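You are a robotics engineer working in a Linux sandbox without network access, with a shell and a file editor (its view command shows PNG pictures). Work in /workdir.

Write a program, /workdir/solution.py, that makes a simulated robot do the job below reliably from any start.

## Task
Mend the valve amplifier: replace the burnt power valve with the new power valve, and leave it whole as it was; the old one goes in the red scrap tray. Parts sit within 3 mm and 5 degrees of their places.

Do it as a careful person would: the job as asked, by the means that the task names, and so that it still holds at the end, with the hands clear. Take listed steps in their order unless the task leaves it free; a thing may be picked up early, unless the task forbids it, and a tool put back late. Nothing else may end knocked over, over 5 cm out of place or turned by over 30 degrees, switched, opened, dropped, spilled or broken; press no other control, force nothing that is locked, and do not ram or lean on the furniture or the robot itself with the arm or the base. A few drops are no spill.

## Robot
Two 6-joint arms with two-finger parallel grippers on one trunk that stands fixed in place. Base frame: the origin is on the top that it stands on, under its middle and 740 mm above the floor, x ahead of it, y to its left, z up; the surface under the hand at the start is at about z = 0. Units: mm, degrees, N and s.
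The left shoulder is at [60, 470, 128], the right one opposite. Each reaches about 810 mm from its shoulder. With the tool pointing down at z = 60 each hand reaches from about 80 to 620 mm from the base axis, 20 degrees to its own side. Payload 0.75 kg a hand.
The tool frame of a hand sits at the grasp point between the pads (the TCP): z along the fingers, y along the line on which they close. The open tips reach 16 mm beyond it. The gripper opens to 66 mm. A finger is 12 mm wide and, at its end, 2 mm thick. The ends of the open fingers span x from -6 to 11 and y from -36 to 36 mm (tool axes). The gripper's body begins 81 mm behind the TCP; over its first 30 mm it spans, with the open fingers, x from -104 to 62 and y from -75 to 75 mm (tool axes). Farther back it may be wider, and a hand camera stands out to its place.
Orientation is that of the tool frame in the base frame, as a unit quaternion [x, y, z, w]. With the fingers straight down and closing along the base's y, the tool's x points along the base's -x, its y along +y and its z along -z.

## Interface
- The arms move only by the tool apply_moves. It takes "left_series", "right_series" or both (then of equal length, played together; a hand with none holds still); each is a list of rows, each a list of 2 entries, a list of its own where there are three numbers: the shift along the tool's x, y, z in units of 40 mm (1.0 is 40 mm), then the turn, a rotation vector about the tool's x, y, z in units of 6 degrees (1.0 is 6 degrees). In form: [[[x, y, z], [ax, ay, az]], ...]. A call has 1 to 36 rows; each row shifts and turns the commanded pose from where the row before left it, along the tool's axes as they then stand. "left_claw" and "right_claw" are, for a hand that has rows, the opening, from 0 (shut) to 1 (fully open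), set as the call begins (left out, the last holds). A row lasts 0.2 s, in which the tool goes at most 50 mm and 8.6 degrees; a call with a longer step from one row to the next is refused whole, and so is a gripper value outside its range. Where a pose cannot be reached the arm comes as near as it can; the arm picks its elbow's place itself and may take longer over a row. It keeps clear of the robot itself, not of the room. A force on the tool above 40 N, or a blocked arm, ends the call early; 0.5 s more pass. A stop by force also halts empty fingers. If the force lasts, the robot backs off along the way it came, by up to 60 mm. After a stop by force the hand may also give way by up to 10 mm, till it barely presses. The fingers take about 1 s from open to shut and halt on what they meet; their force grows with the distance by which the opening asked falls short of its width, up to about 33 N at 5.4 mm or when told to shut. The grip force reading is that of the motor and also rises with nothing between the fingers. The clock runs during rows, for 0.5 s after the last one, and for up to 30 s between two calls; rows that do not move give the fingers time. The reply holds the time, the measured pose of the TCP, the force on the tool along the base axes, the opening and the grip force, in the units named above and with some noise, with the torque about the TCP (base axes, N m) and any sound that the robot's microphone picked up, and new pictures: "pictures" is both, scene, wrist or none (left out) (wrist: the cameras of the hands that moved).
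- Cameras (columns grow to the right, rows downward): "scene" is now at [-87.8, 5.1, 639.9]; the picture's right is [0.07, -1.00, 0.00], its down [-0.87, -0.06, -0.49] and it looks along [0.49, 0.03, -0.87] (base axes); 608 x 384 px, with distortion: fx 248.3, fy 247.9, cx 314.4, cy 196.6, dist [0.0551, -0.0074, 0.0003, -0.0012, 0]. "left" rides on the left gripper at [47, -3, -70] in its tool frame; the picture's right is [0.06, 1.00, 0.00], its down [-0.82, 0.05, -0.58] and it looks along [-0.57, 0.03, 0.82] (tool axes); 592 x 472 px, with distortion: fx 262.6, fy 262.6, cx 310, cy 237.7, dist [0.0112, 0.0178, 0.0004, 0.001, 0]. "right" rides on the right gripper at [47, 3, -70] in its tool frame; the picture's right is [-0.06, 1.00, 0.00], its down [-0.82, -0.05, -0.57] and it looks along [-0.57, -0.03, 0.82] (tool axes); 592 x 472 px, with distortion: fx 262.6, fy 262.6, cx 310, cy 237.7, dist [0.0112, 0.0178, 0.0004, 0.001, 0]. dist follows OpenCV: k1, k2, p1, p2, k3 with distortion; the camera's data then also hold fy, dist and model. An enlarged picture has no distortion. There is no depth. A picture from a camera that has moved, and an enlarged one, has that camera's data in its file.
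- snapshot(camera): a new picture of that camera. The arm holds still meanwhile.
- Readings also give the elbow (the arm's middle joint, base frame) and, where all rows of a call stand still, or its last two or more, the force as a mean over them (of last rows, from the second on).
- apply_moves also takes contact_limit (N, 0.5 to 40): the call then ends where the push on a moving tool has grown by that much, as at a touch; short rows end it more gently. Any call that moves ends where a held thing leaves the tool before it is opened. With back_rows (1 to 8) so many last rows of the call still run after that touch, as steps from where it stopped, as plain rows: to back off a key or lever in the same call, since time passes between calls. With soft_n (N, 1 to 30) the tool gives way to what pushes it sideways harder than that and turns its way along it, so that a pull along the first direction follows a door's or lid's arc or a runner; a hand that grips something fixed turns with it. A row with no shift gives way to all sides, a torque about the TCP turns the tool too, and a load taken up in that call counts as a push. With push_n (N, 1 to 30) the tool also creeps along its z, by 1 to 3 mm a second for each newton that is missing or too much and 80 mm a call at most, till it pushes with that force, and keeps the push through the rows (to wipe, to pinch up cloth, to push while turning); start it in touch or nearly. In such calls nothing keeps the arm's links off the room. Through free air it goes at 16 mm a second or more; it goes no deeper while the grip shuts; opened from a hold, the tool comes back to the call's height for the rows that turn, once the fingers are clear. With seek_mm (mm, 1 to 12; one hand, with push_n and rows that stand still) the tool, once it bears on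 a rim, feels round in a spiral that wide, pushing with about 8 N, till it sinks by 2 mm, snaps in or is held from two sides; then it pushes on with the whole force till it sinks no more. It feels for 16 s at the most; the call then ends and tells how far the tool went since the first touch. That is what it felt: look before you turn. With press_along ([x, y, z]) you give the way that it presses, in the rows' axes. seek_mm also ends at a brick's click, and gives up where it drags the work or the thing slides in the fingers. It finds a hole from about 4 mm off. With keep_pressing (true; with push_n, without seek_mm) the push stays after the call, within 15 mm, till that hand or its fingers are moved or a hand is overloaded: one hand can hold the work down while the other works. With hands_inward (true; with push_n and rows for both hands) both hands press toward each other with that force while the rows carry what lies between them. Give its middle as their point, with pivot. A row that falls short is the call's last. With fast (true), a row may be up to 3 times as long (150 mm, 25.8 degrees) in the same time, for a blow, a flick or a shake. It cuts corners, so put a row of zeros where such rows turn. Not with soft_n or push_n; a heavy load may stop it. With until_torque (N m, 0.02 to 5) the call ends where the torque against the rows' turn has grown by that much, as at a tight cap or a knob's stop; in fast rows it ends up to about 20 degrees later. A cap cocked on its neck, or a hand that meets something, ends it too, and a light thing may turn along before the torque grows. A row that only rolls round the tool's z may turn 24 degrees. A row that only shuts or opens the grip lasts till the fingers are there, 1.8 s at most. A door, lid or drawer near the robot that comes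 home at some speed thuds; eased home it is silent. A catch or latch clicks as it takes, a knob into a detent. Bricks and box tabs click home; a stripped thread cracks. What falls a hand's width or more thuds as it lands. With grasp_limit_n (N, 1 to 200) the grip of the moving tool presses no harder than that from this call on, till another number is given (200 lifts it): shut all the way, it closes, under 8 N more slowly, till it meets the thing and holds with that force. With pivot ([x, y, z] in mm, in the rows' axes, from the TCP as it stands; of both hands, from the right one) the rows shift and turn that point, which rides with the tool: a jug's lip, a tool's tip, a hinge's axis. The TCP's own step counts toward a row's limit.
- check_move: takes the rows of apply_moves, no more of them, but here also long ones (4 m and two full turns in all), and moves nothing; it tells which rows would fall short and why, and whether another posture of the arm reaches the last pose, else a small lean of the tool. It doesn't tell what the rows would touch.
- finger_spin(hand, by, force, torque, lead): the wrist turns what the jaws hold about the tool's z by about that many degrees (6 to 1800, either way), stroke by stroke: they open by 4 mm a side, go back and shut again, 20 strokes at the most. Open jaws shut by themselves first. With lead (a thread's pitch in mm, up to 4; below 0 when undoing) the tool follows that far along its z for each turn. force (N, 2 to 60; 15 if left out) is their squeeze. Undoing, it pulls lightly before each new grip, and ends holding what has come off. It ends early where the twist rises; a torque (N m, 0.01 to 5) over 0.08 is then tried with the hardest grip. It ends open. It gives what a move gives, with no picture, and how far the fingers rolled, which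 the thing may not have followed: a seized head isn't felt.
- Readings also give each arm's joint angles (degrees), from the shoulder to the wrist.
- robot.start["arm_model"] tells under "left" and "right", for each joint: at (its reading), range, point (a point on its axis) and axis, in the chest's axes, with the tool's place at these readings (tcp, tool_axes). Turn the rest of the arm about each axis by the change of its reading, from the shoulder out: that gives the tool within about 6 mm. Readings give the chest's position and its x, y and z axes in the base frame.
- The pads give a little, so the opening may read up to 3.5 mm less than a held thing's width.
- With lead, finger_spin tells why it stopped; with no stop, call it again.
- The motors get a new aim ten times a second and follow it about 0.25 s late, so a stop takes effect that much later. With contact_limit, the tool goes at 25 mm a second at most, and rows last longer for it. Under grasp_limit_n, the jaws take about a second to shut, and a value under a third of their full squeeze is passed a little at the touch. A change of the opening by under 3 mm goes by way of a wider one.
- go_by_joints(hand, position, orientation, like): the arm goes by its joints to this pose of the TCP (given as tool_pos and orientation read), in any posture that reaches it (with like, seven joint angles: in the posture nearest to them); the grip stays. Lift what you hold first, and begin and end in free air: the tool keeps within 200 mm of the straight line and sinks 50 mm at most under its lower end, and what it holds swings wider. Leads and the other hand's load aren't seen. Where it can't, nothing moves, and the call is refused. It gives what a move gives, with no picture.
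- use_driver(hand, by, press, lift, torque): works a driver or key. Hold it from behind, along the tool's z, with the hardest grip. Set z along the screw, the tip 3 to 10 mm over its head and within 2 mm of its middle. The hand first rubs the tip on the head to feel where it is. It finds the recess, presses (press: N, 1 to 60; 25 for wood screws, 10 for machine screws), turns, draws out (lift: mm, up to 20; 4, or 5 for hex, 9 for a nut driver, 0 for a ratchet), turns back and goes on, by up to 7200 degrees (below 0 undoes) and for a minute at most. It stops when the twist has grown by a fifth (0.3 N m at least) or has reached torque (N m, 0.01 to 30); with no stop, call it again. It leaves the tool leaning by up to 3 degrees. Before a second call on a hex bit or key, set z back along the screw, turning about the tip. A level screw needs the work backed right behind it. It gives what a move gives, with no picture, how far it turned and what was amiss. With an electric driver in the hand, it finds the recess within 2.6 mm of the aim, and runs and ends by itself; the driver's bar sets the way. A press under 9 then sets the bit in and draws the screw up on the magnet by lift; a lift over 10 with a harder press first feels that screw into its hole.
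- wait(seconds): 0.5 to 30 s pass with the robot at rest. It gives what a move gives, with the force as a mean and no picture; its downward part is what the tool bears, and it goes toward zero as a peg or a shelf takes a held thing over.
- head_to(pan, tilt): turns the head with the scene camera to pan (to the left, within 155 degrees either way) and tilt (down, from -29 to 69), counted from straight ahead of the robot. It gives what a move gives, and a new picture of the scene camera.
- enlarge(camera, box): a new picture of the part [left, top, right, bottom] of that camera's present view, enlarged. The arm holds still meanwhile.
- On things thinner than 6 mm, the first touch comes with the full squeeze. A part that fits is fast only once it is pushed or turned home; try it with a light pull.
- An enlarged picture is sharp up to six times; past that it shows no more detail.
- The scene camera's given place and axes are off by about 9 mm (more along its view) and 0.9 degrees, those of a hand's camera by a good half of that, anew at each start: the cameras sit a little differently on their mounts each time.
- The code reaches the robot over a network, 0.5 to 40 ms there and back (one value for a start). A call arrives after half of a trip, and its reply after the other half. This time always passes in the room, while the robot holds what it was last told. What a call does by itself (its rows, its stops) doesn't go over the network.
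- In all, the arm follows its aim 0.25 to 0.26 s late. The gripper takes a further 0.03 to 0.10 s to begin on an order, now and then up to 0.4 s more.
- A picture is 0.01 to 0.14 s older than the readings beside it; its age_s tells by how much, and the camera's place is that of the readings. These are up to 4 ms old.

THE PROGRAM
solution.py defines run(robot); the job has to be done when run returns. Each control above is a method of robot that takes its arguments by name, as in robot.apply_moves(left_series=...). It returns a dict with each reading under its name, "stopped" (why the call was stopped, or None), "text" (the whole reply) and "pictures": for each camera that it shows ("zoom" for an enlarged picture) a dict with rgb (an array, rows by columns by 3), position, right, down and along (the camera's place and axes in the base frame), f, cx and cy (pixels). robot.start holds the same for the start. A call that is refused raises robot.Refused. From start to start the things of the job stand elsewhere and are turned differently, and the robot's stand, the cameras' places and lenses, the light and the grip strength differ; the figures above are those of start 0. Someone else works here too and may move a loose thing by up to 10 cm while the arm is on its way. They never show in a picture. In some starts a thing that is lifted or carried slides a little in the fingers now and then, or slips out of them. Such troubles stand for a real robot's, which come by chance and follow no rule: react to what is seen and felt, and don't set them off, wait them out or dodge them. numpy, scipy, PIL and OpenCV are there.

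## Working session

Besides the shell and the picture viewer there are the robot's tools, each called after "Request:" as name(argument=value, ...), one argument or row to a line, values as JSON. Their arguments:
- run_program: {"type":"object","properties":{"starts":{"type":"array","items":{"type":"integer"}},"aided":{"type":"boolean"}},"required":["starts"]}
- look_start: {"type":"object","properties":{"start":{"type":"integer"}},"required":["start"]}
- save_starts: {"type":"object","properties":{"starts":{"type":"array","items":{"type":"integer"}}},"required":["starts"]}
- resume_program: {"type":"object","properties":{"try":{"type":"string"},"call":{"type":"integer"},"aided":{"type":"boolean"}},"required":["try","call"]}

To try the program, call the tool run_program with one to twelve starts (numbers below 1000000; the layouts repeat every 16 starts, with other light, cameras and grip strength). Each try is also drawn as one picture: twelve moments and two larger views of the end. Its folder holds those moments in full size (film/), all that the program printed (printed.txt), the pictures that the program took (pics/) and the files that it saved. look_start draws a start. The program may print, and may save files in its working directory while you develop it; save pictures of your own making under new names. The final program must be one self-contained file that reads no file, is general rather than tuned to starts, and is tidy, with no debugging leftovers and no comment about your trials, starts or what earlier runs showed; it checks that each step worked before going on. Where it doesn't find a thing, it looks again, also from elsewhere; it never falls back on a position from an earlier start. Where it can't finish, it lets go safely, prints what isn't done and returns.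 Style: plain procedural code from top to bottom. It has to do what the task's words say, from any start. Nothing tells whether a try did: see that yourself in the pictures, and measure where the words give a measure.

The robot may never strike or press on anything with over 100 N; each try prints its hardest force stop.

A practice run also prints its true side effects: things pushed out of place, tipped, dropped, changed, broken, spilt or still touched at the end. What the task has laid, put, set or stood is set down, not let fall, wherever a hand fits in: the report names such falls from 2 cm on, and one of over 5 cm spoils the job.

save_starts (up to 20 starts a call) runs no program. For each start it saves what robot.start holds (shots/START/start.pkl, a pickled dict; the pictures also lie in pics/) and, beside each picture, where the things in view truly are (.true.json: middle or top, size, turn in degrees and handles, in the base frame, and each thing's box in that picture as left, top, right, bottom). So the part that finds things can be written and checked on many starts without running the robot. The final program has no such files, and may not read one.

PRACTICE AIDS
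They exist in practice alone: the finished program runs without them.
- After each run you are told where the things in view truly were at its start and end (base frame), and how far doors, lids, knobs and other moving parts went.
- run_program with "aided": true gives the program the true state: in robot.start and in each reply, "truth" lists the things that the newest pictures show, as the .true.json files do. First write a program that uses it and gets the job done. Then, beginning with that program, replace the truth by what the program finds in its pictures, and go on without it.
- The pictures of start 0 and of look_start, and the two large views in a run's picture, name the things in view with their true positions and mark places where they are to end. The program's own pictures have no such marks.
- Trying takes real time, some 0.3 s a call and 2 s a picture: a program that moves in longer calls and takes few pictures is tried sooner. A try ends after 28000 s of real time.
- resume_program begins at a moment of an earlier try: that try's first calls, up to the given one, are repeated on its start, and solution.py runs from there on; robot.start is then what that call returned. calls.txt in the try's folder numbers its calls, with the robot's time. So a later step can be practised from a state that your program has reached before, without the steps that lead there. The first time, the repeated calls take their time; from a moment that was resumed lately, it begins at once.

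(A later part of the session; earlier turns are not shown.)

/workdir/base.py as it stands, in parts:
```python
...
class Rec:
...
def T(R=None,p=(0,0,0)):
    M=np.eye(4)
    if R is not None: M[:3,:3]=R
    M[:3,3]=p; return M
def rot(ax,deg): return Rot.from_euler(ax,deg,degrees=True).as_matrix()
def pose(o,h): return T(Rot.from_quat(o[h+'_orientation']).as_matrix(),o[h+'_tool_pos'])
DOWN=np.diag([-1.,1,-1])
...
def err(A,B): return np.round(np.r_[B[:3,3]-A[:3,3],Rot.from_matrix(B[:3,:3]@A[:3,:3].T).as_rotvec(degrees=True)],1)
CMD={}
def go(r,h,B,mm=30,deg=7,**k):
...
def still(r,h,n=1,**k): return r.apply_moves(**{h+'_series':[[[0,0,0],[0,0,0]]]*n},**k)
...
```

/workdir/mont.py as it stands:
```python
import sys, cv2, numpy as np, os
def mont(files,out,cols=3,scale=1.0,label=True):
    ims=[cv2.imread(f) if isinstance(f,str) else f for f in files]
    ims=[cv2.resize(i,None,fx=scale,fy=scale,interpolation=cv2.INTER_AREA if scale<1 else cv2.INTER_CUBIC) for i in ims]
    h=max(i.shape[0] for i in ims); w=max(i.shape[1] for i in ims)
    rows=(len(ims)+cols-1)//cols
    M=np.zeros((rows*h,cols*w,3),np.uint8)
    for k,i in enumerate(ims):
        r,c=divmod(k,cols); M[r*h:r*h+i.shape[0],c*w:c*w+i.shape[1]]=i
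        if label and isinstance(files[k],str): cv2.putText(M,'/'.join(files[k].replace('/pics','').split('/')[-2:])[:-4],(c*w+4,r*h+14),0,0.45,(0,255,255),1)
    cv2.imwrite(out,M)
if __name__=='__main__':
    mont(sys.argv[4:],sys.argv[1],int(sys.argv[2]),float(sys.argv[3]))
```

```bash
cd /workdir; d=$(ls -d runs/* | tail -1); ls $d; cat $d/out.txt; python3 mont.py v/m.png 5 0.62 $(ls $d/pics/*left.png | tail -13) $(ls $d/pics/*scene.png | sed -n '3p;6p')
```

```text
calls.txt
film
film.png
log.pkl
out.txt
pics
printed.txt
solution.py
[ 0.1  0.  -0.2  0.   0.   0. ]
[ 0.   0.  -0.3  0.   0.   0. ]
time_s: 5.8
left_tool_pos: [313.4, 164.4, 290.1]
left_orientation: [0.002, 1.0, 0.008, -0.005]
left_contact_force: [2.2, -2.2, 2.6]
left_mean force: [2.67, -2.62, 2.08]
left_moment: [-0.02, 0.08, 0.0]
left_gripper_width: 66.0
left_grasp_force: 0.0
left_joint angles: [50.4, 10.0, 0.0, 65.2, -0.1, 105.9, 50.1]
left_elbow: [132.2, 384.1, 414.2]
right_tool_pos: [300.5, -400.1, 297.4]
right_orientation: [0.0, 1.0, 0.006, -0.003]
right_contact_force: [5.1, 2.4, 3.8]
right_mean force: [5.15, 2.33, 3.3]
right_moment: [-0.05, -0.09, -0.1]
right_gripper_width: 65.7
right_grasp_force: 0.1
right_joint angles: [15.6, -19.1, 0.0, 96.3, 0.8, 102.9, 15.7]
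right_elbow: [19.0, -481.4, 431.6]
left joints allow a turn about the tool's z of: [220.0, -120.0]
chest position: [0.0, 0.1, 128.0]
chest axes: [[1.0, 0.0, 0.0], [0.0, 1.0, 0.0], [0.0, 0.0, 1.0]]
head pan, tilt: [0.1, 62.0]
6 0 (0, 0, 280) [-0.1  0.2  2.   0.3 -0.2 -0.2] [ 0.1 -0.2  1.4  0.3 -0.1 -0.1] [72.1, 36.1, 0.0, 24.9, -0.2, 119.3, 71.9] [-3.6, 12.5, -7.3]
9 0 (-60, 0, 260) [ 1.2 -3.5 -7.4  1.1  0.  -0.1] [ 1.2 -3.2 -7.7  1.1 -0.1 -0.1] [79.0, 27.1, 0.0, 46.6, -0.2, 107.3, 78.8] [2.9, -15.2, 5.4]
12 -45 (0, 30, 270) [-0.8 -4.8 -7.8  1.   0.1  0.4] [-0.7 -4.7 -7.7  1.   0.1  0.3] [71.2, 24.2, 0.0, 49.4, -0.3, 107.5, 26.4] [3.7, -10.2, 2.6]
15 -90 (0, 0, 280) [ 2.2  1.5  0.4  0.5 -0.3  0.6] [ 2.1  1.5  0.6  0.5 -0.3  0.6] [71.9, 35.4, 0.0, 26.2, -0.5, 118.8, -17.8] [-3.9, 13.0, -7.1]
18 -90 (0, 0, 230) [ 3.1 -1.7 -7.6  1.4 -0.1  0.4] [ 2.9 -1.4 -7.6  1.3 -0.2  0.4] [71.9, 29.3, 0.0, 48.9, -0.5, 103.1, -17.8] [4.3, -12.8, 3.4]
21 -90 (0, 100, 250) [ 0.2 -2.7 -2.9  0.6 -0.2  0.2] [-0.1 -2.  -3.7  0.6 -0.2 -0. ] [67.8, 7.2, 0.0, 77.5, -0.4, 95.9, -22.2] [3.2, -10.3, 4.3]
24 -135 (60, 50, 270) [-2.8  1.   0.5  0.3 -0.1  0.2] [-2.6  0.8  0.7  0.3 -0.1  0. ] [63.3, 23.8, 0.0, 48.3, -0.3, 108.0, -71.7] [-6.5, 10.8, -5.9]
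27 -180 (100, 0, 270) [-20.   19.3   5.7  -0.8  -0.7  18.4] [-19.6  19.7   4.4  -0.6  -0.6  18.3] [62.6, 40.8, 0.0, 17.4, -0.5, 121.1, -99.3] [-1.1, -0.9, 2.5]
30 -90 (40, 60, 300) [-29.7  -3.3  -6.    0.6  -0.1  18.1] [-29.7  -2.3  -5.9   0.9  -0.1  18.3] [68.5, 19.4, 0.0, 50.6, -0.3, 110.8, -3.3] [2.7, -5.3, 2.2]
33 0 (0, 0, 300) [-6.6  4.8 -0.1 -0.3 -0.5  1. ] [-6.6  4.6 -0.4 -0.3 -0.5  1.1] [72.8, 38.5, 0.0, 16.2, -0.5, 124.9, 73.5] [1.8, -1.4, 2.6]
36 45 (0, -30, 270) [ -5.6  19.7   6.3   0.7  -0.2 -24.8] [ -5.7  19.7   6.1   0.8  -0.1 -24.8] [73.2, 42.3, 0.0, 14.2, -0.5, 124.1, 93.0] [2.7, -6.2, -0.3]
39 90 (0, -30, 260) [ -6.1  19.8   6.3   0.6  -0.1 -24.7] [ -6.1  19.8   6.4   0.6  -0.1 -24.7] [73.2, 36.4, 0.0, 27.6, -0.4, 116.5, 138.3] [3.1, -8.6, 3.5]
42 90 (0, 0, 220) [  3.   16.1   7.8   0.7  -0.  -24.4] [  2.7  16.9   7.    0.7  -0.  -24.5] [71.2, 24.0, 0.0, 56.6, -0.3, 99.9, 136.7] [3.6, -12.4, 4.9]
[('start', 0), ('head_to', 1.6), ('apply_moves', 1.8), ('apply_moves', 0.6), ('apply_moves', 0.6), ('apply_moves', 1.2), ('apply_moves', 2.5), ('enlarge', 0.9), ('apply_moves', 0.8), ('apply_moves', 1.8), ('enlarge', 0.7), ('apply_moves', 1.2), ('apply_moves', 1.9), ('enlarge', 0.8), ('apply_moves', 1.4), ('apply_moves', 2.2), ('enlarge', 0.9), ('apply_moves', 0.9), ('apply_moves', 2.0), ('enlarge', 0.7), ('apply_moves', 0.9), ('apply_moves', 1.9), ('enlarge', 0.7), ('apply_moves', 1.5), ('apply_moves', 2.3), ('enlarge', 0.8), ('apply_moves', 1.2), ('apply_moves', 2.5), ('enlarge', 0.8), ('apply_moves', 2.1), ('apply_moves', 2.0), ('enlarge', 0.7), ('apply_moves', 2.1), ('apply_moves', 2.2), ('enlarge', 0.7), ('apply_moves', 1.0), ('apply_moves', 2.1), ('enlarge', 0.8), ('apply_moves', 1.4), ('apply_moves', 2.2), ('enlarge', 0.7), ('apply_moves', 0.7), ('apply_moves',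 2.0), ('enlarge', 0.7)]
```

View /workdir/v/m.png

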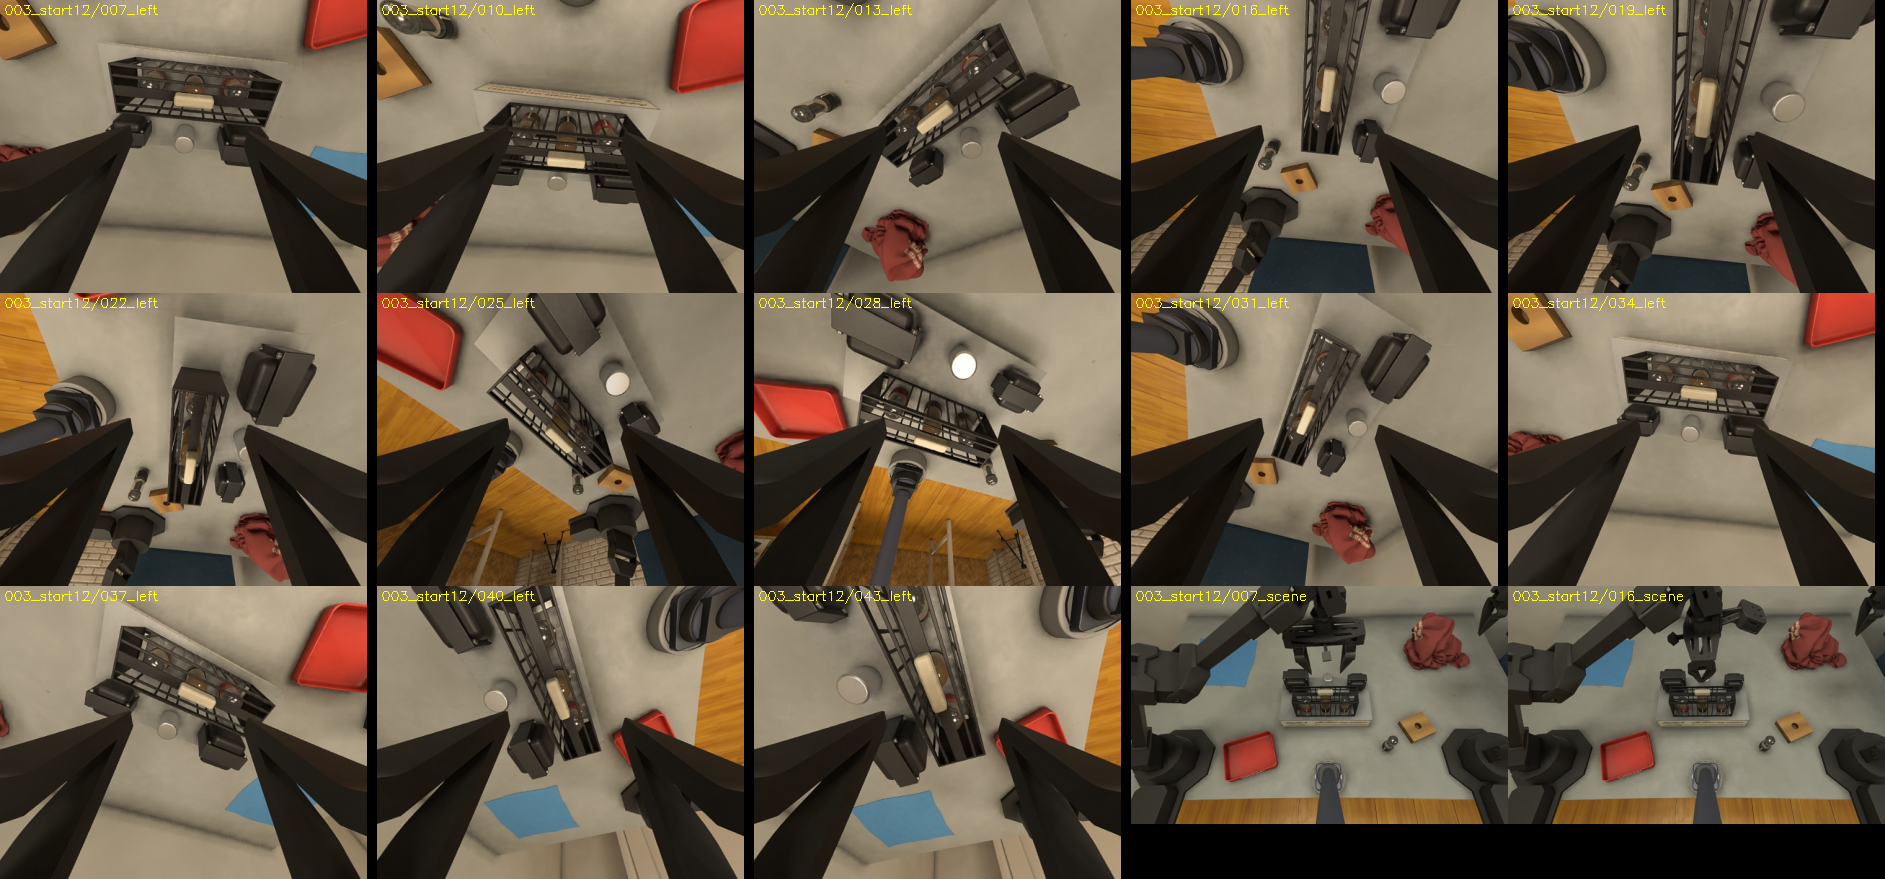

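```bash
cd /workdir; cat > kin.py <<'EOF'
from base import *
J=[0,1,3,4,5,6]
def fk(m,q,jac=False):
    M=np.eye(4);ax=[];pt=[]
    for k,j in enumerate(J):
        a=np.array(m['axis'][j]);a/=np.linalg.norm(a);p=np.array(m['point'][j])+[0,0,128.]
        ax.append(M[:3,:3]@a);pt.append(M[:3,:3]@p+M[:3,3])
        R=Rot.from_rotvec(a*np.radians(q[k]-m['at'][j])).as_matrix()
        M=M@T(R,p-R@p)
    u,s,vt=np.linalg.svd(np.array(m['tool_axes']).T)
    M=M@T(u@vt,np.array(m['tcp'])+[0,0,128.])
    if jac: return M,np.array([np.r_[np.cross(a,M[:3,3]-p)*np.pi/180,a] for a,p in zip(ax,pt)]).T,ax,pt
    return M
def e6(A,B): return np.r_[B[:3,3]-A[:3,3],Rot.from_matrix(B[:3,:3]@A[:3,:3].T).as_rotvec(degrees=True)]
def ik(m,B,q):
    q=np.array(q,float)
    for i in range(30):
        M,Jm,_,_=fk(m,q,True); d=np.linalg.solve(Jm,e6(M,B)); q+=d*min(1,15/max(1e-9,abs(d).max()))
        if abs(d).max()<1e-4: break
    return q
EOF
python3 -c "
from kin import *
np.set_printoptions(precision=2,suppress=True,linewidth=200)
L=pickle.load(open('runs/003_start12/log.pkl','rb'))
m=L[0][2]['arm_model']['left']
print(L[26][2]['text'][:300]); print([k for k in L[26][2] if k not in L[0][2]],L[26][2]['stopped']); print(L[26][2]['text'][-400:])
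C=pose(L[0][2],'left');qp=np.array(L[0][2]['left_joint angles'])[J]
for i,(n,k,o) in enumerate(L[:26]):
    if 'left_series' in k:
        for s,w in k['left_series']:
            C=C@T(Rot.from_rotvec(np.array(w)*6,degrees=True).as_matrix(),np.array(s)*40)
        q=np.array(o['left_joint angles'])[J]
        qm=ik(m,pose(o,'left'),q)
        print(i,'fkerr',np.abs(qm-q).max().round(2),'moved',qm-qp,'cmd-meas',ik(m,C,q)-qm); qp=qm
"

```

```text
time_s: 25.6
left_tool_pos: [290.0, 27.3, 275.7]
left_orientation: [0.987, 0.16, 0.006, 0.007]
left_contact_force: [-0.3, -1.0, 2.7]
left_moment: [-0.05, 0.02, 0.1]
left_gripper_width: 66.0
left_grasp_force: 0.1
left_joint angles: [62.7, 40.8, 0.0, 17.1, -0.5, 121.1, -99.2]
left_elbow: [173.7, 256.6
['left hand out of reach, approached as far as the arm can', "left joints allow a turn about the tool's z of", 'real'] None
contact_force: [2.6, 2.0, 1.0]
right_moment: [-0.06, 0.0, -0.09]
right_gripper_width: 65.7
right_grasp_force: 0.2
right_joint angles: [15.5, -19.3, 0.0, 96.6, 0.8, 102.9, 15.6]
right_elbow: [15.8, -481.5, 428.7]
left joints allow a turn about the tool's z of: [70.0, -270.0]
chest position: [0.0, 0.1, 128.0]
chest axes: [[1.0, 0.0, 0.0], [0.0, 1.0, 0.0], [0.0, 0.0, 1.0]]
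head pan, tilt: [0.1, 62.0]
3 fkerr 0.04 moved [-0.01  0.01  0.06 -0.02 -0.07 -0.02] cmd-meas [ 0.01 -0.   -0.04  0.    0.04  0.01]
4 fkerr 0.02 moved [ 0.01 -0.02  0.05  0.   -0.03  0.01] cmd-meas [-0.    0.02 -0.08 -0.    0.07 -0.  ]
5 fkerr 0.16 moved [ 21.74  25.86 -40.05  -0.21  13.36  21.62] cmd-meas [-0.14 -1.01  2.22  0.37 -1.47  0.27]
6 fkerr 0.09 moved [-0.05  0.16 -0.17  0.12  0.04  0.12] cmd-meas [-0.08 -1.17  2.39  0.25 -1.51  0.15]
8 fkerr 0.19 moved [  6.91  -8.7   21.24   0.01 -11.71   6.95] cmd-meas [-0.03 -1.62  1.14  0.23 -0.64  0.15]
9 fkerr 0.11 moved [ 0.04 -0.14  0.3  -0.12 -0.18  0.01] cmd-meas [-0.07 -1.48  0.84  0.35 -0.46  0.14]
11 fkerr 0.09 moved [ -7.8   -2.98   2.91   0.05  -0.01 -52.23] cmd-meas [-0.4  -1.52  0.82  0.27 -0.29 -0.76]
12 fkerr 0.08 moved [-0.02 -0.01 -0.   -0.    0.01 -0.12] cmd-meas [-0.38 -1.51  0.82  0.27 -0.3  -0.64]
14 fkerr 0.27 moved [  0.67  11.05 -22.77  -0.29  11.09 -44.2 ] cmd-meas [ 0.11 -0.35  0.66  0.52 -0.67 -0.29]
15 fkerr 0.34 moved [ 0.01  0.05 -0.13 -0.    0.08  0.01] cmd-meas [ 0.1  -0.4   0.79  0.52 -0.76 -0.3 ]
17 fkerr 0.06 moved [  0.02  -5.83  22.09   0.01 -15.33  -0.08] cmd-meas [ 0.08 -1.59  1.1   0.51 -0.79 -0.21]
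18 fkerr 0.08 moved [ 0.03 -0.21  0.35 -0.05 -0.24  0.02] cmd-meas [ 0.05 -1.38  0.75  0.57 -0.55 -0.24]
20 fkerr 0.15 moved [ -4.15 -21.82  28.07   0.17  -6.9   -4.31] cmd-meas [-0.32 -0.84  0.49  0.4  -0.19 -0.44]
21 fkerr 0.08 moved [ 0.   -0.17  0.38 -0.   -0.21 -0.16] cmd-meas [-0.33 -0.67  0.11  0.4   0.02 -0.29]
23 fkerr 0.06 moved [ -4.46  16.52 -28.96   0.11  12.09 -49.34] cmd-meas [-0.36  0.4  -0.61  0.26 -0.   -0.46]
24 fkerr 0.11 moved [-0.01  0.1  -0.2  -0.    0.1  -0.16] cmd-meas [-0.35  0.3  -0.41  0.26 -0.1  -0.3 ]
```

```bash
cd /workdir; cat > e2.py <<'EOF'
def run(robot):
    r=Rec(robot)
    np.set_printoptions(precision=1,suppress=True,linewidth=200)
    f=open('out.txt','w')
    h='right'
    B=T(DOWN,[420,-150,150])
    o=r.go_by_joints(hand=h,position=[420,-150,200],orientation=[0,1,0,0])
    CMD[h]=T(DOWN,[420,-150,200])
    print('joints',err(CMD[h],pose(o,h)),file=f)
    o=still(r,h,1); print('still',err(CMD[h],pose(o,h)),file=f)
    o=go(r,h,B); print('go',err(B,pose(o,h)),file=f)
    for s in (0.5,1,2,4):
        o=r.wait(seconds=s); print('wait',s,err(B,pose(o,h)),o[h+'_contact_force'],file=f)
    B0=B.copy()
    for ax in (2,0,1):
        for d in [1.5]*6+[-1.5]*7:
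            B=B.copy();B[ax,3]+=d
            o=go(r,h,B); print(ax,B[:3,3]-B0[:3,3],err(B0,pose(o,h)),o[h+'_contact_force'],file=f)
    f.close()
EOF
cat base.py e2.py > solution.py
```

```text
(no output)
```

Request:
run_program(
  starts=[12],
  aided=true,
)

```text
start 12: the program ran to its end; ended at 41 s after 46 calls; force stops 0; side effects: none; picture: runs/004_start12/film.png
truly, at the start (base frame, mm): grey valve amplifier middle [255.0, 8.0, 67.0], turned -90.0 degrees; red driver valve middle [210.0, 68.0, 90.0], turned -90.0 degrees; new power valve middle [97.0, -190.0, 46.0], turned -144.0 degrees; brown rectifier valve middle [210.0, -52.0, 94.0], turned -90.0 degrees; black valve cage middle [210.0, 8.0, 118.0], turned -90.0 degrees; burnt power valve middle [210.0, 8.0, 98.0], turned -90.0 degrees; red scrap tray top [71.0, 244.0, 4.0], turned -72.0 degrees; wooden valve holder middle [166.0, -301.0, 12.0], turned -66.0 degrees; red scrap tray middle [71.0, 244.0, 15.0], turned -72.0 degrees; red t-shirt middle [512.0, -423.0, 44.0], its own corners (two of the hem, then the upper outer ends) [[418.0, -430.0, 3.0], [522.0, -404.0, 2.0], [431.0, -551.0, 12.0], [443.0, -363.0, 1.0]], the middle of its top edge [622.0, -455.0, 5.0], 12% lying open; blue polishing cloth middle [472.0, 438.0, 1.0], its own corners [[344.0, 569.0, 2.0], [339.0, 320.0, 1.0], [592.0, 312.0, 1.0], [596.0, 562.0, 1.0]], 100% lying open
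truly, at the end (base frame, mm): grey valve amplifier middle [255.0, 8.0, 67.0], turned -90.0 degrees; red driver valve middle [210.0, 68.0, 90.0], turned -90.0 degrees; new power valve middle [97.0, -190.0, 46.0], turned -144.0 degrees; brown rectifier valve middle [210.0, -52.0, 94.0], turned -90.0 degrees; black valve cage middle [210.0, 8.0, 118.0], turned -90.0 degrees; burnt power valve middle [210.0, 8.0, 98.0], turned -90.0 degrees; red scrap tray top [71.0, 244.0, 4.0], turned -72.0 degrees; red t-shirt middle [512.0, -423.0, 44.0], its own corners (two of the hem, then the upper outer ends) [[418.0, -430.0, 3.0], [522.0, -404.0, 2.0], [431.0, -551.0, 12.0], [443.0, -363.0, 1.0]], the middle of its top edge [622.0, -455.0, 5.0], 12% lying open; wooden valve holder middle [166.0, -301.0, 12.0], turned -66.0 degrees; red scrap tray middle [71.0, 244.0, 15.0], turned -72.0 degrees; blue polishing cloth middle [472.0, 438.0, 1.0], its own corners [[344.0, 569.0, 2.0], [339.0, 320.0, 1.0], [592.0, 312.0, 1.0], [596.0, 562.0, 1.0]], 100% lying open
```

```bash
cd /workdir; d=$(ls -d runs/* | tail -1); cat $d/out.txt
```

```text
joints [ 0.7 -1.5 -4.1 -0.7  0.5 -0.5]
still [ 1.  -1.2 -4.7 -0.7  0.5 -0.5]
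go [ 0.1 -2.  -5.2 -0.7  0.5 -0.3]
wait 0.5 [ 0.1 -1.8 -5.8 -0.7  0.5 -0.3] [0.4, -0.1, 2.8]
wait 1 [ 0.  -1.9 -6.1 -0.7  0.6 -0.3] [0.7, 0.2, 2.0]
wait 2 [-0.1 -1.8 -6.5 -0.7  0.6 -0.3] [-0.5, -0.5, 2.8]
wait 4 [-0.7 -1.9 -7.5 -0.8  0.7 -0.3] [-1.0, -0.9, 2.3]
2 [0.  0.  1.5] [-0.8 -2.  -7.6 -0.8  0.7 -0.3] [0.0, -0.3, 0.4]
2 [0. 0. 3.] [-1.5 -2.8 -7.2 -1.1  1.  -0.3] [-5.6, -5.2, -1.2]
2 [0.  0.  4.5] [-1.4 -2.8 -6.1 -1.1  1.  -0.3] [-6.4, -5.1, -1.8]
2 [0. 0. 6.] [-1.8 -3.  -4.7 -1.1  1.  -0.3] [-5.1, -5.2, -2.9]
2 [0.  0.  7.5] [-1.9 -3.  -4.2 -1.3  1.1 -0.2] [-6.5, -5.3, -2.7]
2 [0. 0. 9.] [-2.  -3.1 -2.9 -1.3  1.1 -0.2] [-5.4, -4.9, -2.3]
2 [0.  0.  7.5] [-1.9 -3.  -2.8 -1.3  1.1 -0.2] [-3.8, -3.8, -1.9]
2 [0. 0. 6.] [-1.  -2.4 -2.8 -1.   1.  -0.3] [-3.0, -2.1, -0.8]
2 [0.  0.  4.5] [-0.4 -1.7 -2.9 -0.9  0.8 -0.3] [0.0, -0.7, 1.6]
2 [0. 0. 3.] [ 0.4 -0.9 -3.  -0.7  0.6 -0.2] [1.9, 0.5, 2.8]
2 [0.  0.  1.5] [ 0.2 -1.  -4.7 -0.7  0.6 -0.2] [1.7, 0.6, 3.1]
2 [0. 0. 0.] [ 0.1 -1.2 -6.2 -0.7  0.6 -0.2] [0.8, 2.1, 2.3]
2 [ 0.   0.  -1.5] [-0.4 -1.5 -7.8 -0.8  0.7 -0.2] [2.4, 1.6, 2.4]
0 [ 1.5  0.  -1.5] [ 0.  -1.3 -9.  -0.9  0.8 -0.2] [-4.6, -4.1, -0.3]
0 [ 3.   0.  -1.5] [ -0.2  -1.3 -10.2  -1.    0.9  -0.1] [-6.9, -5.9, -1.9]
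0 [ 4.5  0.  -1.5] [  0.8  -0.6 -10.   -1.    0.9   0. ] [-7.6, -7.2, -1.6]
0 [ 6.   0.  -1.5] [  1.5  -0.5 -10.3  -1.    0.9   0.1] [-8.2, -7.5, -2.5]
0 [ 7.5  0.  -1.5] [  3.2  -0.4 -10.   -1.    0.9   0.1] [-8.4, -6.5, -1.1]
0 [ 9.   0.  -1.5] [  5.1  -0.2 -10.6  -1.    0.9   0.1] [-7.4, -6.8, -2.0]
0 [ 7.5  0.  -1.5] [  5.2  -0.3 -10.6  -1.    0.9   0.1] [-4.2, -2.7, -0.6]
0 [ 6.   0.  -1.5] [  5.5  -0.1 -10.7  -0.9   0.9   0.1] [3.8, 3.0, 1.5]
0 [ 4.5  0.  -1.5] [  4.2  -1.2 -13.4  -1.1   1.1   0.1] [4.5, 4.5, 1.3]
0 [ 3.   0.  -1.5] [  3.3  -1.8 -15.2  -1.3   1.3   0.1] [7.2, 5.9, 2.0]
0 [ 1.5  0.  -1.5] [  2.7  -2.3 -16.6  -1.4   1.4   0.1] [8.8, 7.2, 1.1]
0 [ 0.   0.  -1.5] [  1.4  -1.8 -17.5  -1.5   1.5   0.1] [8.9, 6.7, 0.5]
0 [-1.5  0.  -1.5] [ -0.7  -2.8 -18.4  -1.6   1.6   0.1] [9.8, 7.2, 0.4]
1 [-1.5  1.5 -1.5] [ -1.1  -2.7 -18.3  -1.6   1.6   0.1] [1.9, 1.2, -2.2]
1 [-1.5  3.  -1.5] [ -2.1  -1.2 -17.7  -1.6   1.6   0.1] [-1.9, -2.8, -3.5]
1 [-1.5  4.5 -1.5] [ -2.    0.2 -16.   -1.5   1.5   0.1] [-3.0, -3.9, -3.0]
1 [-1.5  6.  -1.5] [ -2.1   1.8 -14.4  -1.3   1.3   0.1] [-3.9, -4.8, -3.6]
1 [-1.5  7.5 -1.5] [ -2.    3.3 -12.1  -1.1   1.1   0.1] [-5.8, -6.1, -1.6]
1 [-1.5  9.  -1.5] [-2.4  5.3 -9.6 -1.   0.9  0.1] [-7.0, -7.6, -1.9]
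1 [-1.5  7.5 -1.5] [-2.3  5.5 -9.7 -1.   0.9  0.1] [-2.3, -2.4, 1.2]
1 [-1.5  6.  -1.5] [-2.   5.8 -9.8 -0.9  0.8  0.1] [3.6, 3.3, 3.0]
1 [-1.5  4.5 -1.5] [ -3.1   4.9 -12.9  -1.    1.    0.1] [5.1, 4.6, 1.8]
1 [-1.5  3.  -1.5] [ -3.3   4.7 -13.3  -1.    1.    0.1] [5.3, 4.7, 1.7]
1 [-1.5  1.5 -1.5] [ -3.8   3.8 -15.2  -1.3   1.3   0.1] [6.3, 7.6, 0.5]
1 [-1.5  0.  -1.5] [ -3.3   1.5 -16.2  -1.4   1.4   0. ] [7.6, 8.1, 0.8]
1 [-1.5 -1.5 -1.5] [ -3.8   0.7 -18.   -1.6   1.5   0.1] [8.7, 8.1, 0.3]
```

```bash
cd /workdir; python3 -c "
from kin import *
np.set_printoptions(precision=2,suppress=True,linewidth=200,floatmode='fixed',sign=' ')
L=pickle.load(open('runs/004_start12/log.pkl','rb'))
h='right'
m=L[0][2]['arm_model'][h]
C=T(DOWN,[420,-150,200]);q0=None
for i,(n,k,o) in enumerate(L):
    if i<3: continue
    for s,w in k.get(h+'_series',[]):
        C=C@T(Rot.from_rotvec(np.array(w)*6,degrees=True).as_matrix(),np.array(s)*40)
    q=np.array(o[h+'_joint angles'])[J]
    qc=ik(m,C,q)
    if q0 is None: q0=qc; print(q0)
    M,Jm,_,_=fk(m,q,True)
    tau=Jm[:3].T*180/np.pi/1000@np.array(o[h+'_contact_force'])+Jm[3:].T@np.array(o[h+'_moment'])
    I=[0,1,2,4]
    print(i,'cmd',(qc-q0)[I],'meas',(q-q0)[I],'c-m',(qc-q)[I],'tau',tau[I])
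"

```

```text
[ 41.62  25.44  69.09   0.03  85.51  41.58]
3 cmd [ 0.00  0.00  0.00  0.00] meas [-0.12  0.46  0.21  0.19] c-m [ 0.12 -0.46 -0.21 -0.19] tau [-0.33 -1.16 -0.85 -0.08]
4 cmd [-0.00 -0.00  0.00 -0.00] meas [-0.12  0.56  0.31  0.09] c-m [ 0.12 -0.56 -0.31 -0.09] tau [-0.24 -1.25 -0.79  0.05]
5 cmd [-0.00 -0.00  0.00 -0.00] meas [-0.12  0.56  0.31  0.09] c-m [ 0.12 -0.56 -0.31 -0.09] tau [-0.24 -0.87 -0.66 -0.04]
6 cmd [-0.00 -0.00  0.00 -0.00] meas [-0.12  0.56  0.31 -0.01] c-m [ 0.12 -0.56 -0.31  0.01] tau [-0.10 -1.29 -0.60  0.22]
7 cmd [-0.00 -0.00  0.00 -0.00] meas [-0.12  0.66  0.41 -0.01] c-m [ 0.12 -0.66 -0.41  0.01] tau [-0.08 -1.02 -0.26  0.38]
8 cmd [-0.00 -0.03 -0.25  0.27] meas [-0.02  0.66  0.41  0.09] c-m [ 0.02 -0.69 -0.66  0.18] tau [-0.19 -0.29 -0.16 -0.05]
9 cmd [-0.00 -0.05 -0.50  0.54] meas [-0.02  0.66  0.41  0.49] c-m [ 0.02 -0.71 -0.91  0.05] tau [-0.19  0.39  2.03  1.45]
10 cmd [-0.00 -0.07 -0.75  0.82] meas [-0.02  0.66  0.11  0.79] c-m [ 0.02 -0.74 -0.86  0.03] tau [ 0.13  0.61  2.26  1.50]
11 cmd [-0.00 -0.09 -1.00  1.09] meas [-0.02  0.66 -0.09  1.09] c-m [ 0.02 -0.76 -0.91  0.00] tau [-0.34  1.18  2.41  1.35]
12 cmd [-0.00 -0.11 -1.26  1.37] meas [-0.02  0.66 -0.29  1.29] c-m [ 0.02 -0.78 -0.97  0.08] tau [ 0.08  1.10  2.64  1.62]
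13 cmd [-0.00 -0.13 -1.51  1.64] meas [-0.02  0.66 -0.49  1.59] c-m [ 0.02 -0.79 -1.03  0.05] tau [-0.12  0.90  2.24  1.38]
14 cmd [-0.00 -0.11 -1.26  1.37] meas [-0.02  0.66 -0.49  1.59] c-m [ 0.02 -0.78 -0.77 -0.22] tau [-0.22  0.86  1.81  1.11]
15 cmd [-0.00 -0.09 -1.00  1.09] meas [-0.02  0.66 -0.59  1.29] c-m [ 0.02 -0.76 -0.41 -0.20] tau [ 0.12  0.36  1.10  0.77]
16 cmd [-0.00 -0.07 -0.75  0.82] meas [-0.02  0.66 -0.59  1.09] c-m [ 0.02 -0.74 -0.16 -0.27] tau [-0.33 -0.67 -0.26  0.20]
17 cmd [-0.00 -0.05 -0.50  0.54] meas [-0.02  0.66 -0.49  0.79] c-m [ 0.02 -0.71 -0.01 -0.25] tau [-0.49 -1.22 -1.13 -0.25]
18 cmd [-0.00 -0.03 -0.25  0.27] meas [-0.02  0.66 -0.19  0.49] c-m [ 0.02 -0.69 -0.06 -0.22] tau [-0.42 -1.35 -1.18 -0.21]
19 cmd [-0.00 -0.00  0.00 -0.00] meas [-0.02  0.66  0.11  0.19] c-m [ 0.02 -0.66 -0.11 -0.19] tau [ 0.46 -1.01 -1.07 -0.33]
20 cmd [ 0.00  0.03  0.24 -0.27] meas [-0.02  0.66  0.41 -0.11] c-m [ 0.02 -0.64 -0.17 -0.16] tau [-0.30 -1.02 -1.27 -0.47]
21 cmd [-0.12  0.27 -0.15 -0.12] meas [-0.02  0.86  0.41 -0.11] c-m [-0.09 -0.59 -0.57 -0.01] tau [-0.12  0.04  1.48  1.21]
22 cmd [-0.24  0.52 -0.56  0.03] meas [-0.02  0.96  0.41 -0.01] c-m [-0.21 -0.44 -0.97  0.04] tau [-0.01  0.77  2.62  1.77]
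23 cmd [-0.35  0.77 -0.96  0.19] meas [-0.02  1.26 -0.19  0.19] c-m [-0.33 -0.49 -0.77 -0.00] tau [-0.26  0.59  2.82  2.03]
24 cmd [-0.47  1.03 -1.37  0.35] meas [-0.12  1.46 -0.29  0.19] c-m [-0.35 -0.44 -1.08  0.15] tau [-0.18  1.01  3.21  2.13]
25 cmd [-0.59  1.28 -1.79  0.51] meas [-0.22  1.66 -0.89  0.49] c-m [-0.36 -0.39 -0.90  0.01] tau [ 0.22  0.35  2.68  2.06]
26 cmd [-0.70  1.54 -2.20  0.67] meas [-0.32  2.06 -1.29  0.59] c-m [-0.38 -0.53 -0.91  0.07] tau [-0.22  0.77  2.79  1.91]
27 cmd [-0.59  1.28 -1.79  0.51] meas [-0.32  2.06 -1.29  0.59] c-m [-0.26 -0.79 -0.50 -0.09] tau [ 0.33  0.21  1.28  0.96]
28 cmd [-0.47  1.03 -1.37  0.35] meas [-0.32  2.06 -1.29  0.49] c-m [-0.15 -1.04 -0.08 -0.15] tau [-0.17 -0.57 -1.43 -0.85]
29 cmd [-0.35  0.77 -0.96  0.19] meas [-0.32  2.06 -0.69  0.29] c-m [-0.03 -1.29 -0.27 -0.10] tau [ 0.20 -0.53 -1.80 -1.22]
30 cmd [-0.24  0.52 -0.56  0.03] meas [-0.32  2.06 -0.39  0.09] c-m [ 0.09 -1.54 -0.17 -0.06] tau [-0.12 -0.82 -2.66 -1.76]
31 cmd [-0.12  0.27 -0.15 -0.12] meas [-0.32  1.96 -0.09  0.09] c-m [ 0.21 -1.69 -0.07 -0.21] tau [-0.11 -0.37 -2.88 -2.17]
32 cmd [ 0.00  0.03  0.24 -0.27] meas [-0.22  1.96  0.11 -0.01] c-m [ 0.22 -1.94  0.13 -0.26] tau [-0.28 -0.12 -2.68 -2.15]
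33 cmd [ 0.12 -0.22  0.64 -0.42] meas [-0.12  1.66  0.91 -0.31] c-m [ 0.24 -1.88 -0.27 -0.11] tau [-0.40 -0.07 -2.90 -2.34]
34 cmd [ 0.25  0.00  0.29 -0.29] meas [-0.12  1.66  0.91 -0.21] c-m [ 0.38 -1.66 -0.62 -0.08] tau [-0.05  0.96  0.01 -0.56]
35 cmd [ 0.38  0.22 -0.07 -0.15] meas [ 0.18  1.66  0.71 -0.11] c-m [ 0.21 -1.44 -0.78 -0.04] tau [-0.29  1.61  1.73  0.57]
36 cmd [ 0.52  0.44 -0.43 -0.02] meas [ 0.28  1.66  0.41 -0.01] c-m [ 0.24 -1.22 -0.84 -0.01] tau [-0.34  1.35  1.94  0.88]
37 cmd [ 0.65  0.67 -0.79  0.12] meas [ 0.38  1.66  0.11  0.09] c-m [ 0.27 -1.00 -0.90  0.03] tau [-0.34  1.61  2.39  1.12]
38 cmd [ 0.78  0.89 -1.16  0.26] meas [ 0.48  1.66 -0.29  0.29] c-m [ 0.30 -0.77 -0.87 -0.03] tau [-0.21  0.59  2.30  1.56]
39 cmd [ 0.91  1.12 -1.52  0.40] meas [ 0.68  1.66 -0.79  0.49] c-m [ 0.23 -0.55 -0.74 -0.09] tau [-0.31  0.73  2.84  1.98]
40 cmd [ 0.78  0.89 -1.16  0.26] meas [ 0.68  1.66 -0.79  0.49] c-m [ 0.10 -0.77 -0.37 -0.23] tau [-0.03 -0.54  0.49  0.75]
41 cmd [ 0.65  0.67 -0.79  0.12] meas [ 0.68  1.66 -0.79  0.29] c-m [-0.03 -1.00 -0.00 -0.17] tau [ 0.04 -1.32 -1.92 -0.89]
42 cmd [ 0.52  0.44 -0.43 -0.02] meas [ 0.68  1.66 -0.19  0.09] c-m [-0.16 -1.22 -0.24 -0.11] tau [-0.03 -0.70 -2.00 -1.25]
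43 cmd [ 0.38  0.22 -0.07 -0.15] meas [ 0.68  1.66 -0.09 -0.01] c-m [-0.29 -1.44  0.02 -0.14] tau [-0.07 -0.65 -2.03 -1.30]
44 cmd [ 0.25  0.00  0.29 -0.29] meas [ 0.68  1.66  0.31 -0.11] c-m [-0.42 -1.66 -0.02 -0.18] tau [ 0.57 -0.14 -2.39 -1.91]
45 cmd [ 0.12 -0.22  0.64 -0.42] meas [ 0.48  1.56  0.51 -0.21] c-m [-0.36 -1.78  0.13 -0.21] tau [ 0.33 -0.26 -2.77 -2.15]
46 cmd [-0.01 -0.44  0.99 -0.55] meas [ 0.38  1.56  0.91 -0.21] c-m [-0.39 -2.00  0.08 -0.35] tau [ 0.02 -0.03 -2.83 -2.31]
```

```bash
cd /workdir; d=runs/003_start12/pics; python3 mont.py v/m.png 3 1.05 $d/008_zoom.png $d/014_zoom.png $d/017_zoom.png $d/023_zoom.png $d/029_zoom.png $d/038_zoom.png
```

```text
(no output)
```

View /workdir/v/m.png

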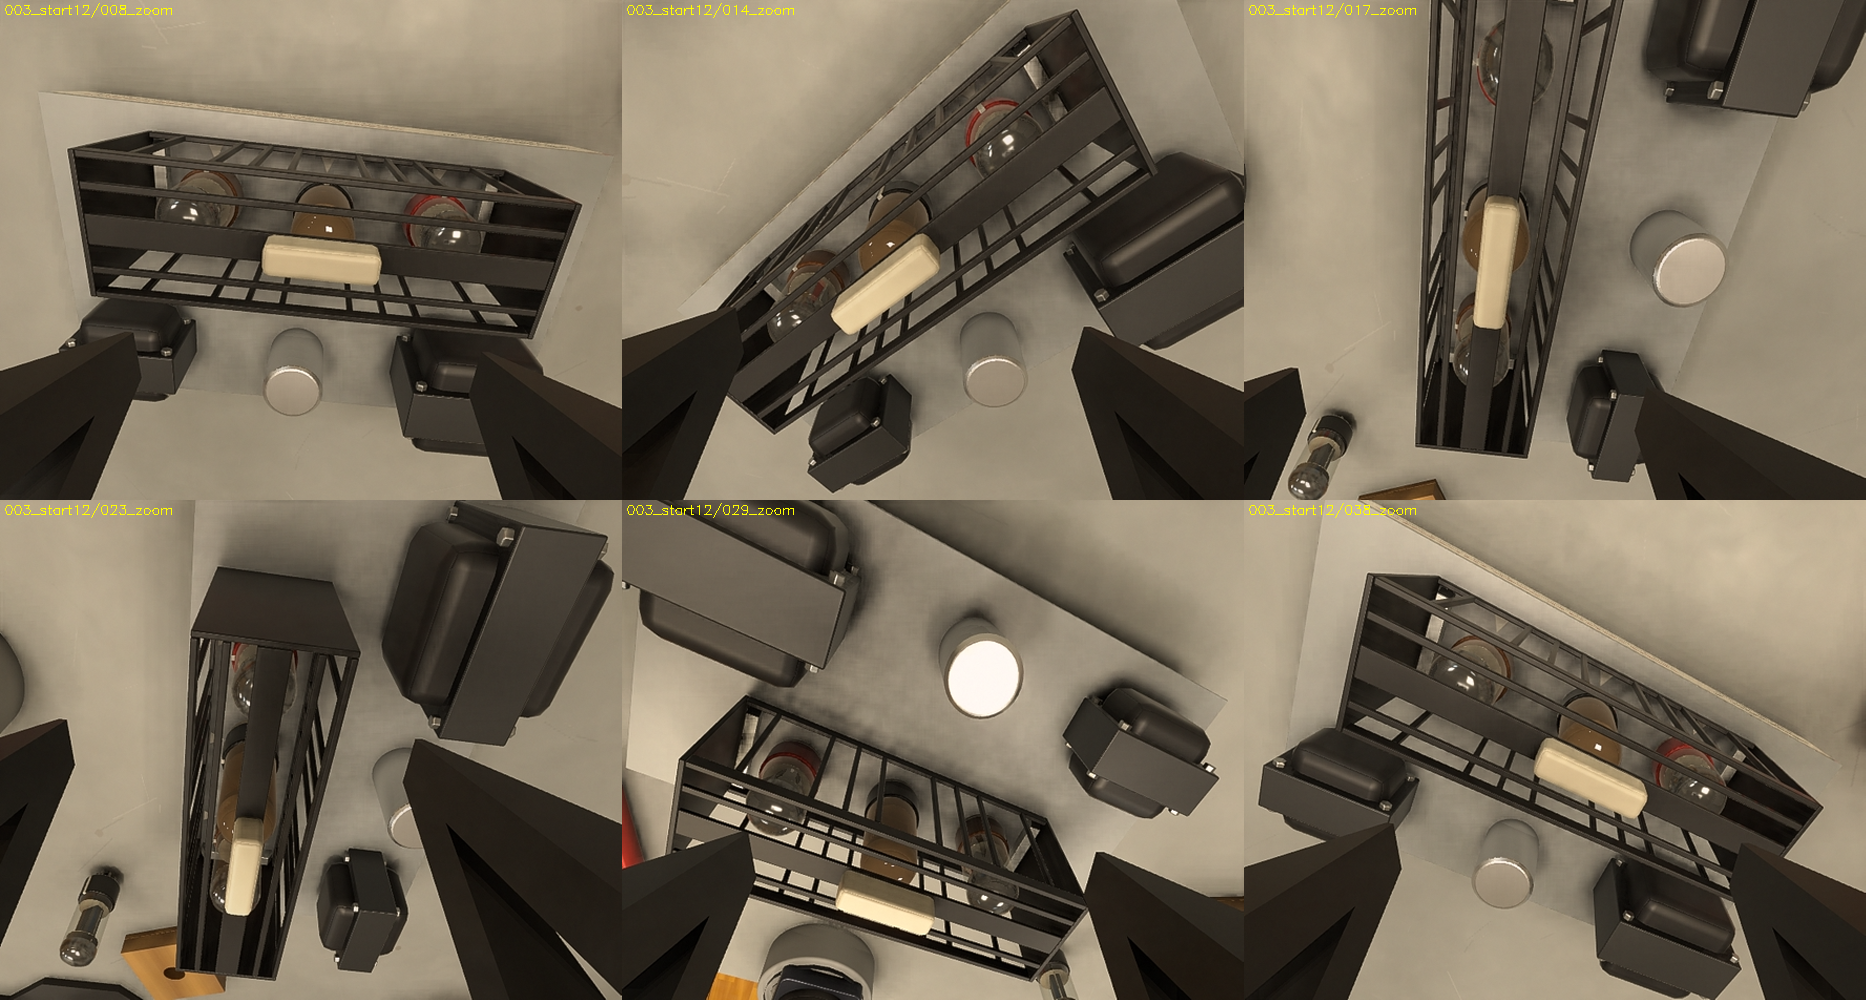

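```bash
cd /workdir; cat > dv.py <<'EOF'
import json, glob
from kin import *
from mont import mont
from scipy.optimize import least_squares
np.set_printoptions(precision=2,suppress=True,linewidth=200)
def load(fn):
    p=json.load(open(fn[:-4]+'.json')); p={k:(np.array(v) if isinstance(v,list) else v) for k,v in p.items()}
    p['rgb']=cv2.imread(fn)[:,:,::-1].copy(); p['fn']=fn; return p
def camT(p):
    u,s,vt=np.linalg.svd(np.c_[p['right'],p['down'],p['along']]); return T(u@vt,p['position'])
def ex(v): return T(Rot.from_rotvec(v[3:],degrees=True).as_matrix(),v[:3])
def pj(p,C,P):
    Q=(np.atleast_2d(P)-C[:3,3])@C[:3,:3]
    K=np.array([[p['f'],0,p['cx']],[0,p.get('fy',p['f']),p['cy']],[0,0,1]])
    return cv2.projectPoints(Q.astype(float),np.zeros(3),np.zeros(3),K,np.array(p.get('dist',np.zeros(5)),float))[0][:,0]
def bp(p,C,uv,ax,val):
    K=np.array([[p['f'],0,p['cx']],[0,p.get('fy',p['f']),p['cy']],[0,0,1]])
    d=cv2.undistortPoints(np.array(uv,float).reshape(-1,1,2),K,np.array(p.get('dist',np.zeros(5)),float))[:,0]
    d=np.c_[d,np.ones(len(d))]@C[:3,:3].T
    return C[:3,3]+d*((val-C[ax,3])/d[:,ax])[:,None]
def rect(p,C,ax,val,ur,vr,s=4,grid=10,gamma=0.7):
    a,b=[i for i in range(3) if i!=ax]
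    U,V=np.meshgrid(np.arange(ur[0],ur[1],1/s),np.arange(vr[1],vr[0],-1/s))
    P=np.zeros(U.shape+(3,));P[...,a]=U;P[...,b]=V;P[...,ax]=val
    Q=(P-C[:3,3])@C[:3,:3]
    if 'dist' in p: uv=pj(p,C,P.reshape(-1,3)).reshape(U.shape+(2,)).astype(np.float32)
    else: uv=(Q[...,:2]/Q[...,2:]*p['f']+[p['cx'],p['cy']]).astype(np.float32)
    im=cv2.remap(p['rgb'][:,:,::-1],uv[...,0],uv[...,1],cv2.INTER_CUBIC)
    im=(255*(im/255.)**gamma).astype(np.uint8)
    for u in range(int(np.ceil(ur[0]/grid))*grid,int(ur[1]),grid):
        for v in range(int(np.ceil(vr[0]/grid))*grid,int(vr[1]),grid):
            cv2.drawMarker(im,(int((u-ur[0])*s),int((vr[1]-v)*s)),(0,255,0),0,4)
        if u%(2*grid)==0: cv2.putText(im,str(u),(int((u-ur[0])*s)-10,12),0,0.4,(255,0,0),1)
    for v in range(int(np.ceil(vr[0]/grid))*grid,int(vr[1]),grid):
        if v%(2*grid)==0: cv2.putText(im,str(v),(0,int((vr[1]-v)*s)+4),0,0.4,(255,0,0),1)
    return im
EOF
python3 -c "
from dv import *
p=load('runs/002_start12/pics/001_zoom.png')
A=T(rot('z',-90),[255,8,0]); C0=np.linalg.inv(A)@camT(p)
uv=np.array([[32,341],[138,313],[501,297],[101,222],[524,203],[104,119],[513,101],[610,316]])
def P(h): return np.array([[-150,-85,62],[-95,-73,62],[95,-73,62],[-95,-73,h],[95,-73,h],[-95,-17,h],[95,-17,h],[150,-85,62]])
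s=least_squares(lambda x:np.r_[(pj(p,C0@ex(x[:6]),P(x[6]))-uv).ravel(),x[:3]/6,x[3:6]/.6],np.r_[np.zeros(6),160])
print(s.x,s.fun); C=C0@ex(s.x[:6])
a=rect(p,C,2,160,(-110,110),(-80,-10)); b=rect(p,C,1,-73,(-110,110),(55,165)); c=rect(p,C,2,134,(-150,150),(-10,110),3); d=rect(p,C,2,62,(-155,155),(-90,90),3)
mont([np.vstack([a,b]),d,c,rect(p,C,1,-85,(-155,155),(-5,70),3)],'v/m.png',2)
"

```

```text
[ -0.69   1.55  17.98  -0.11  -0.56   0.34 154.98] [-0.3  -0.99  0.29  1.48  0.46  1.42  0.02  0.63 -0.02  1.1   0.99 -1.19 -0.66 -0.85 -0.82 -1.6  -0.11  0.26  3.   -0.18 -0.93  0.56]
```

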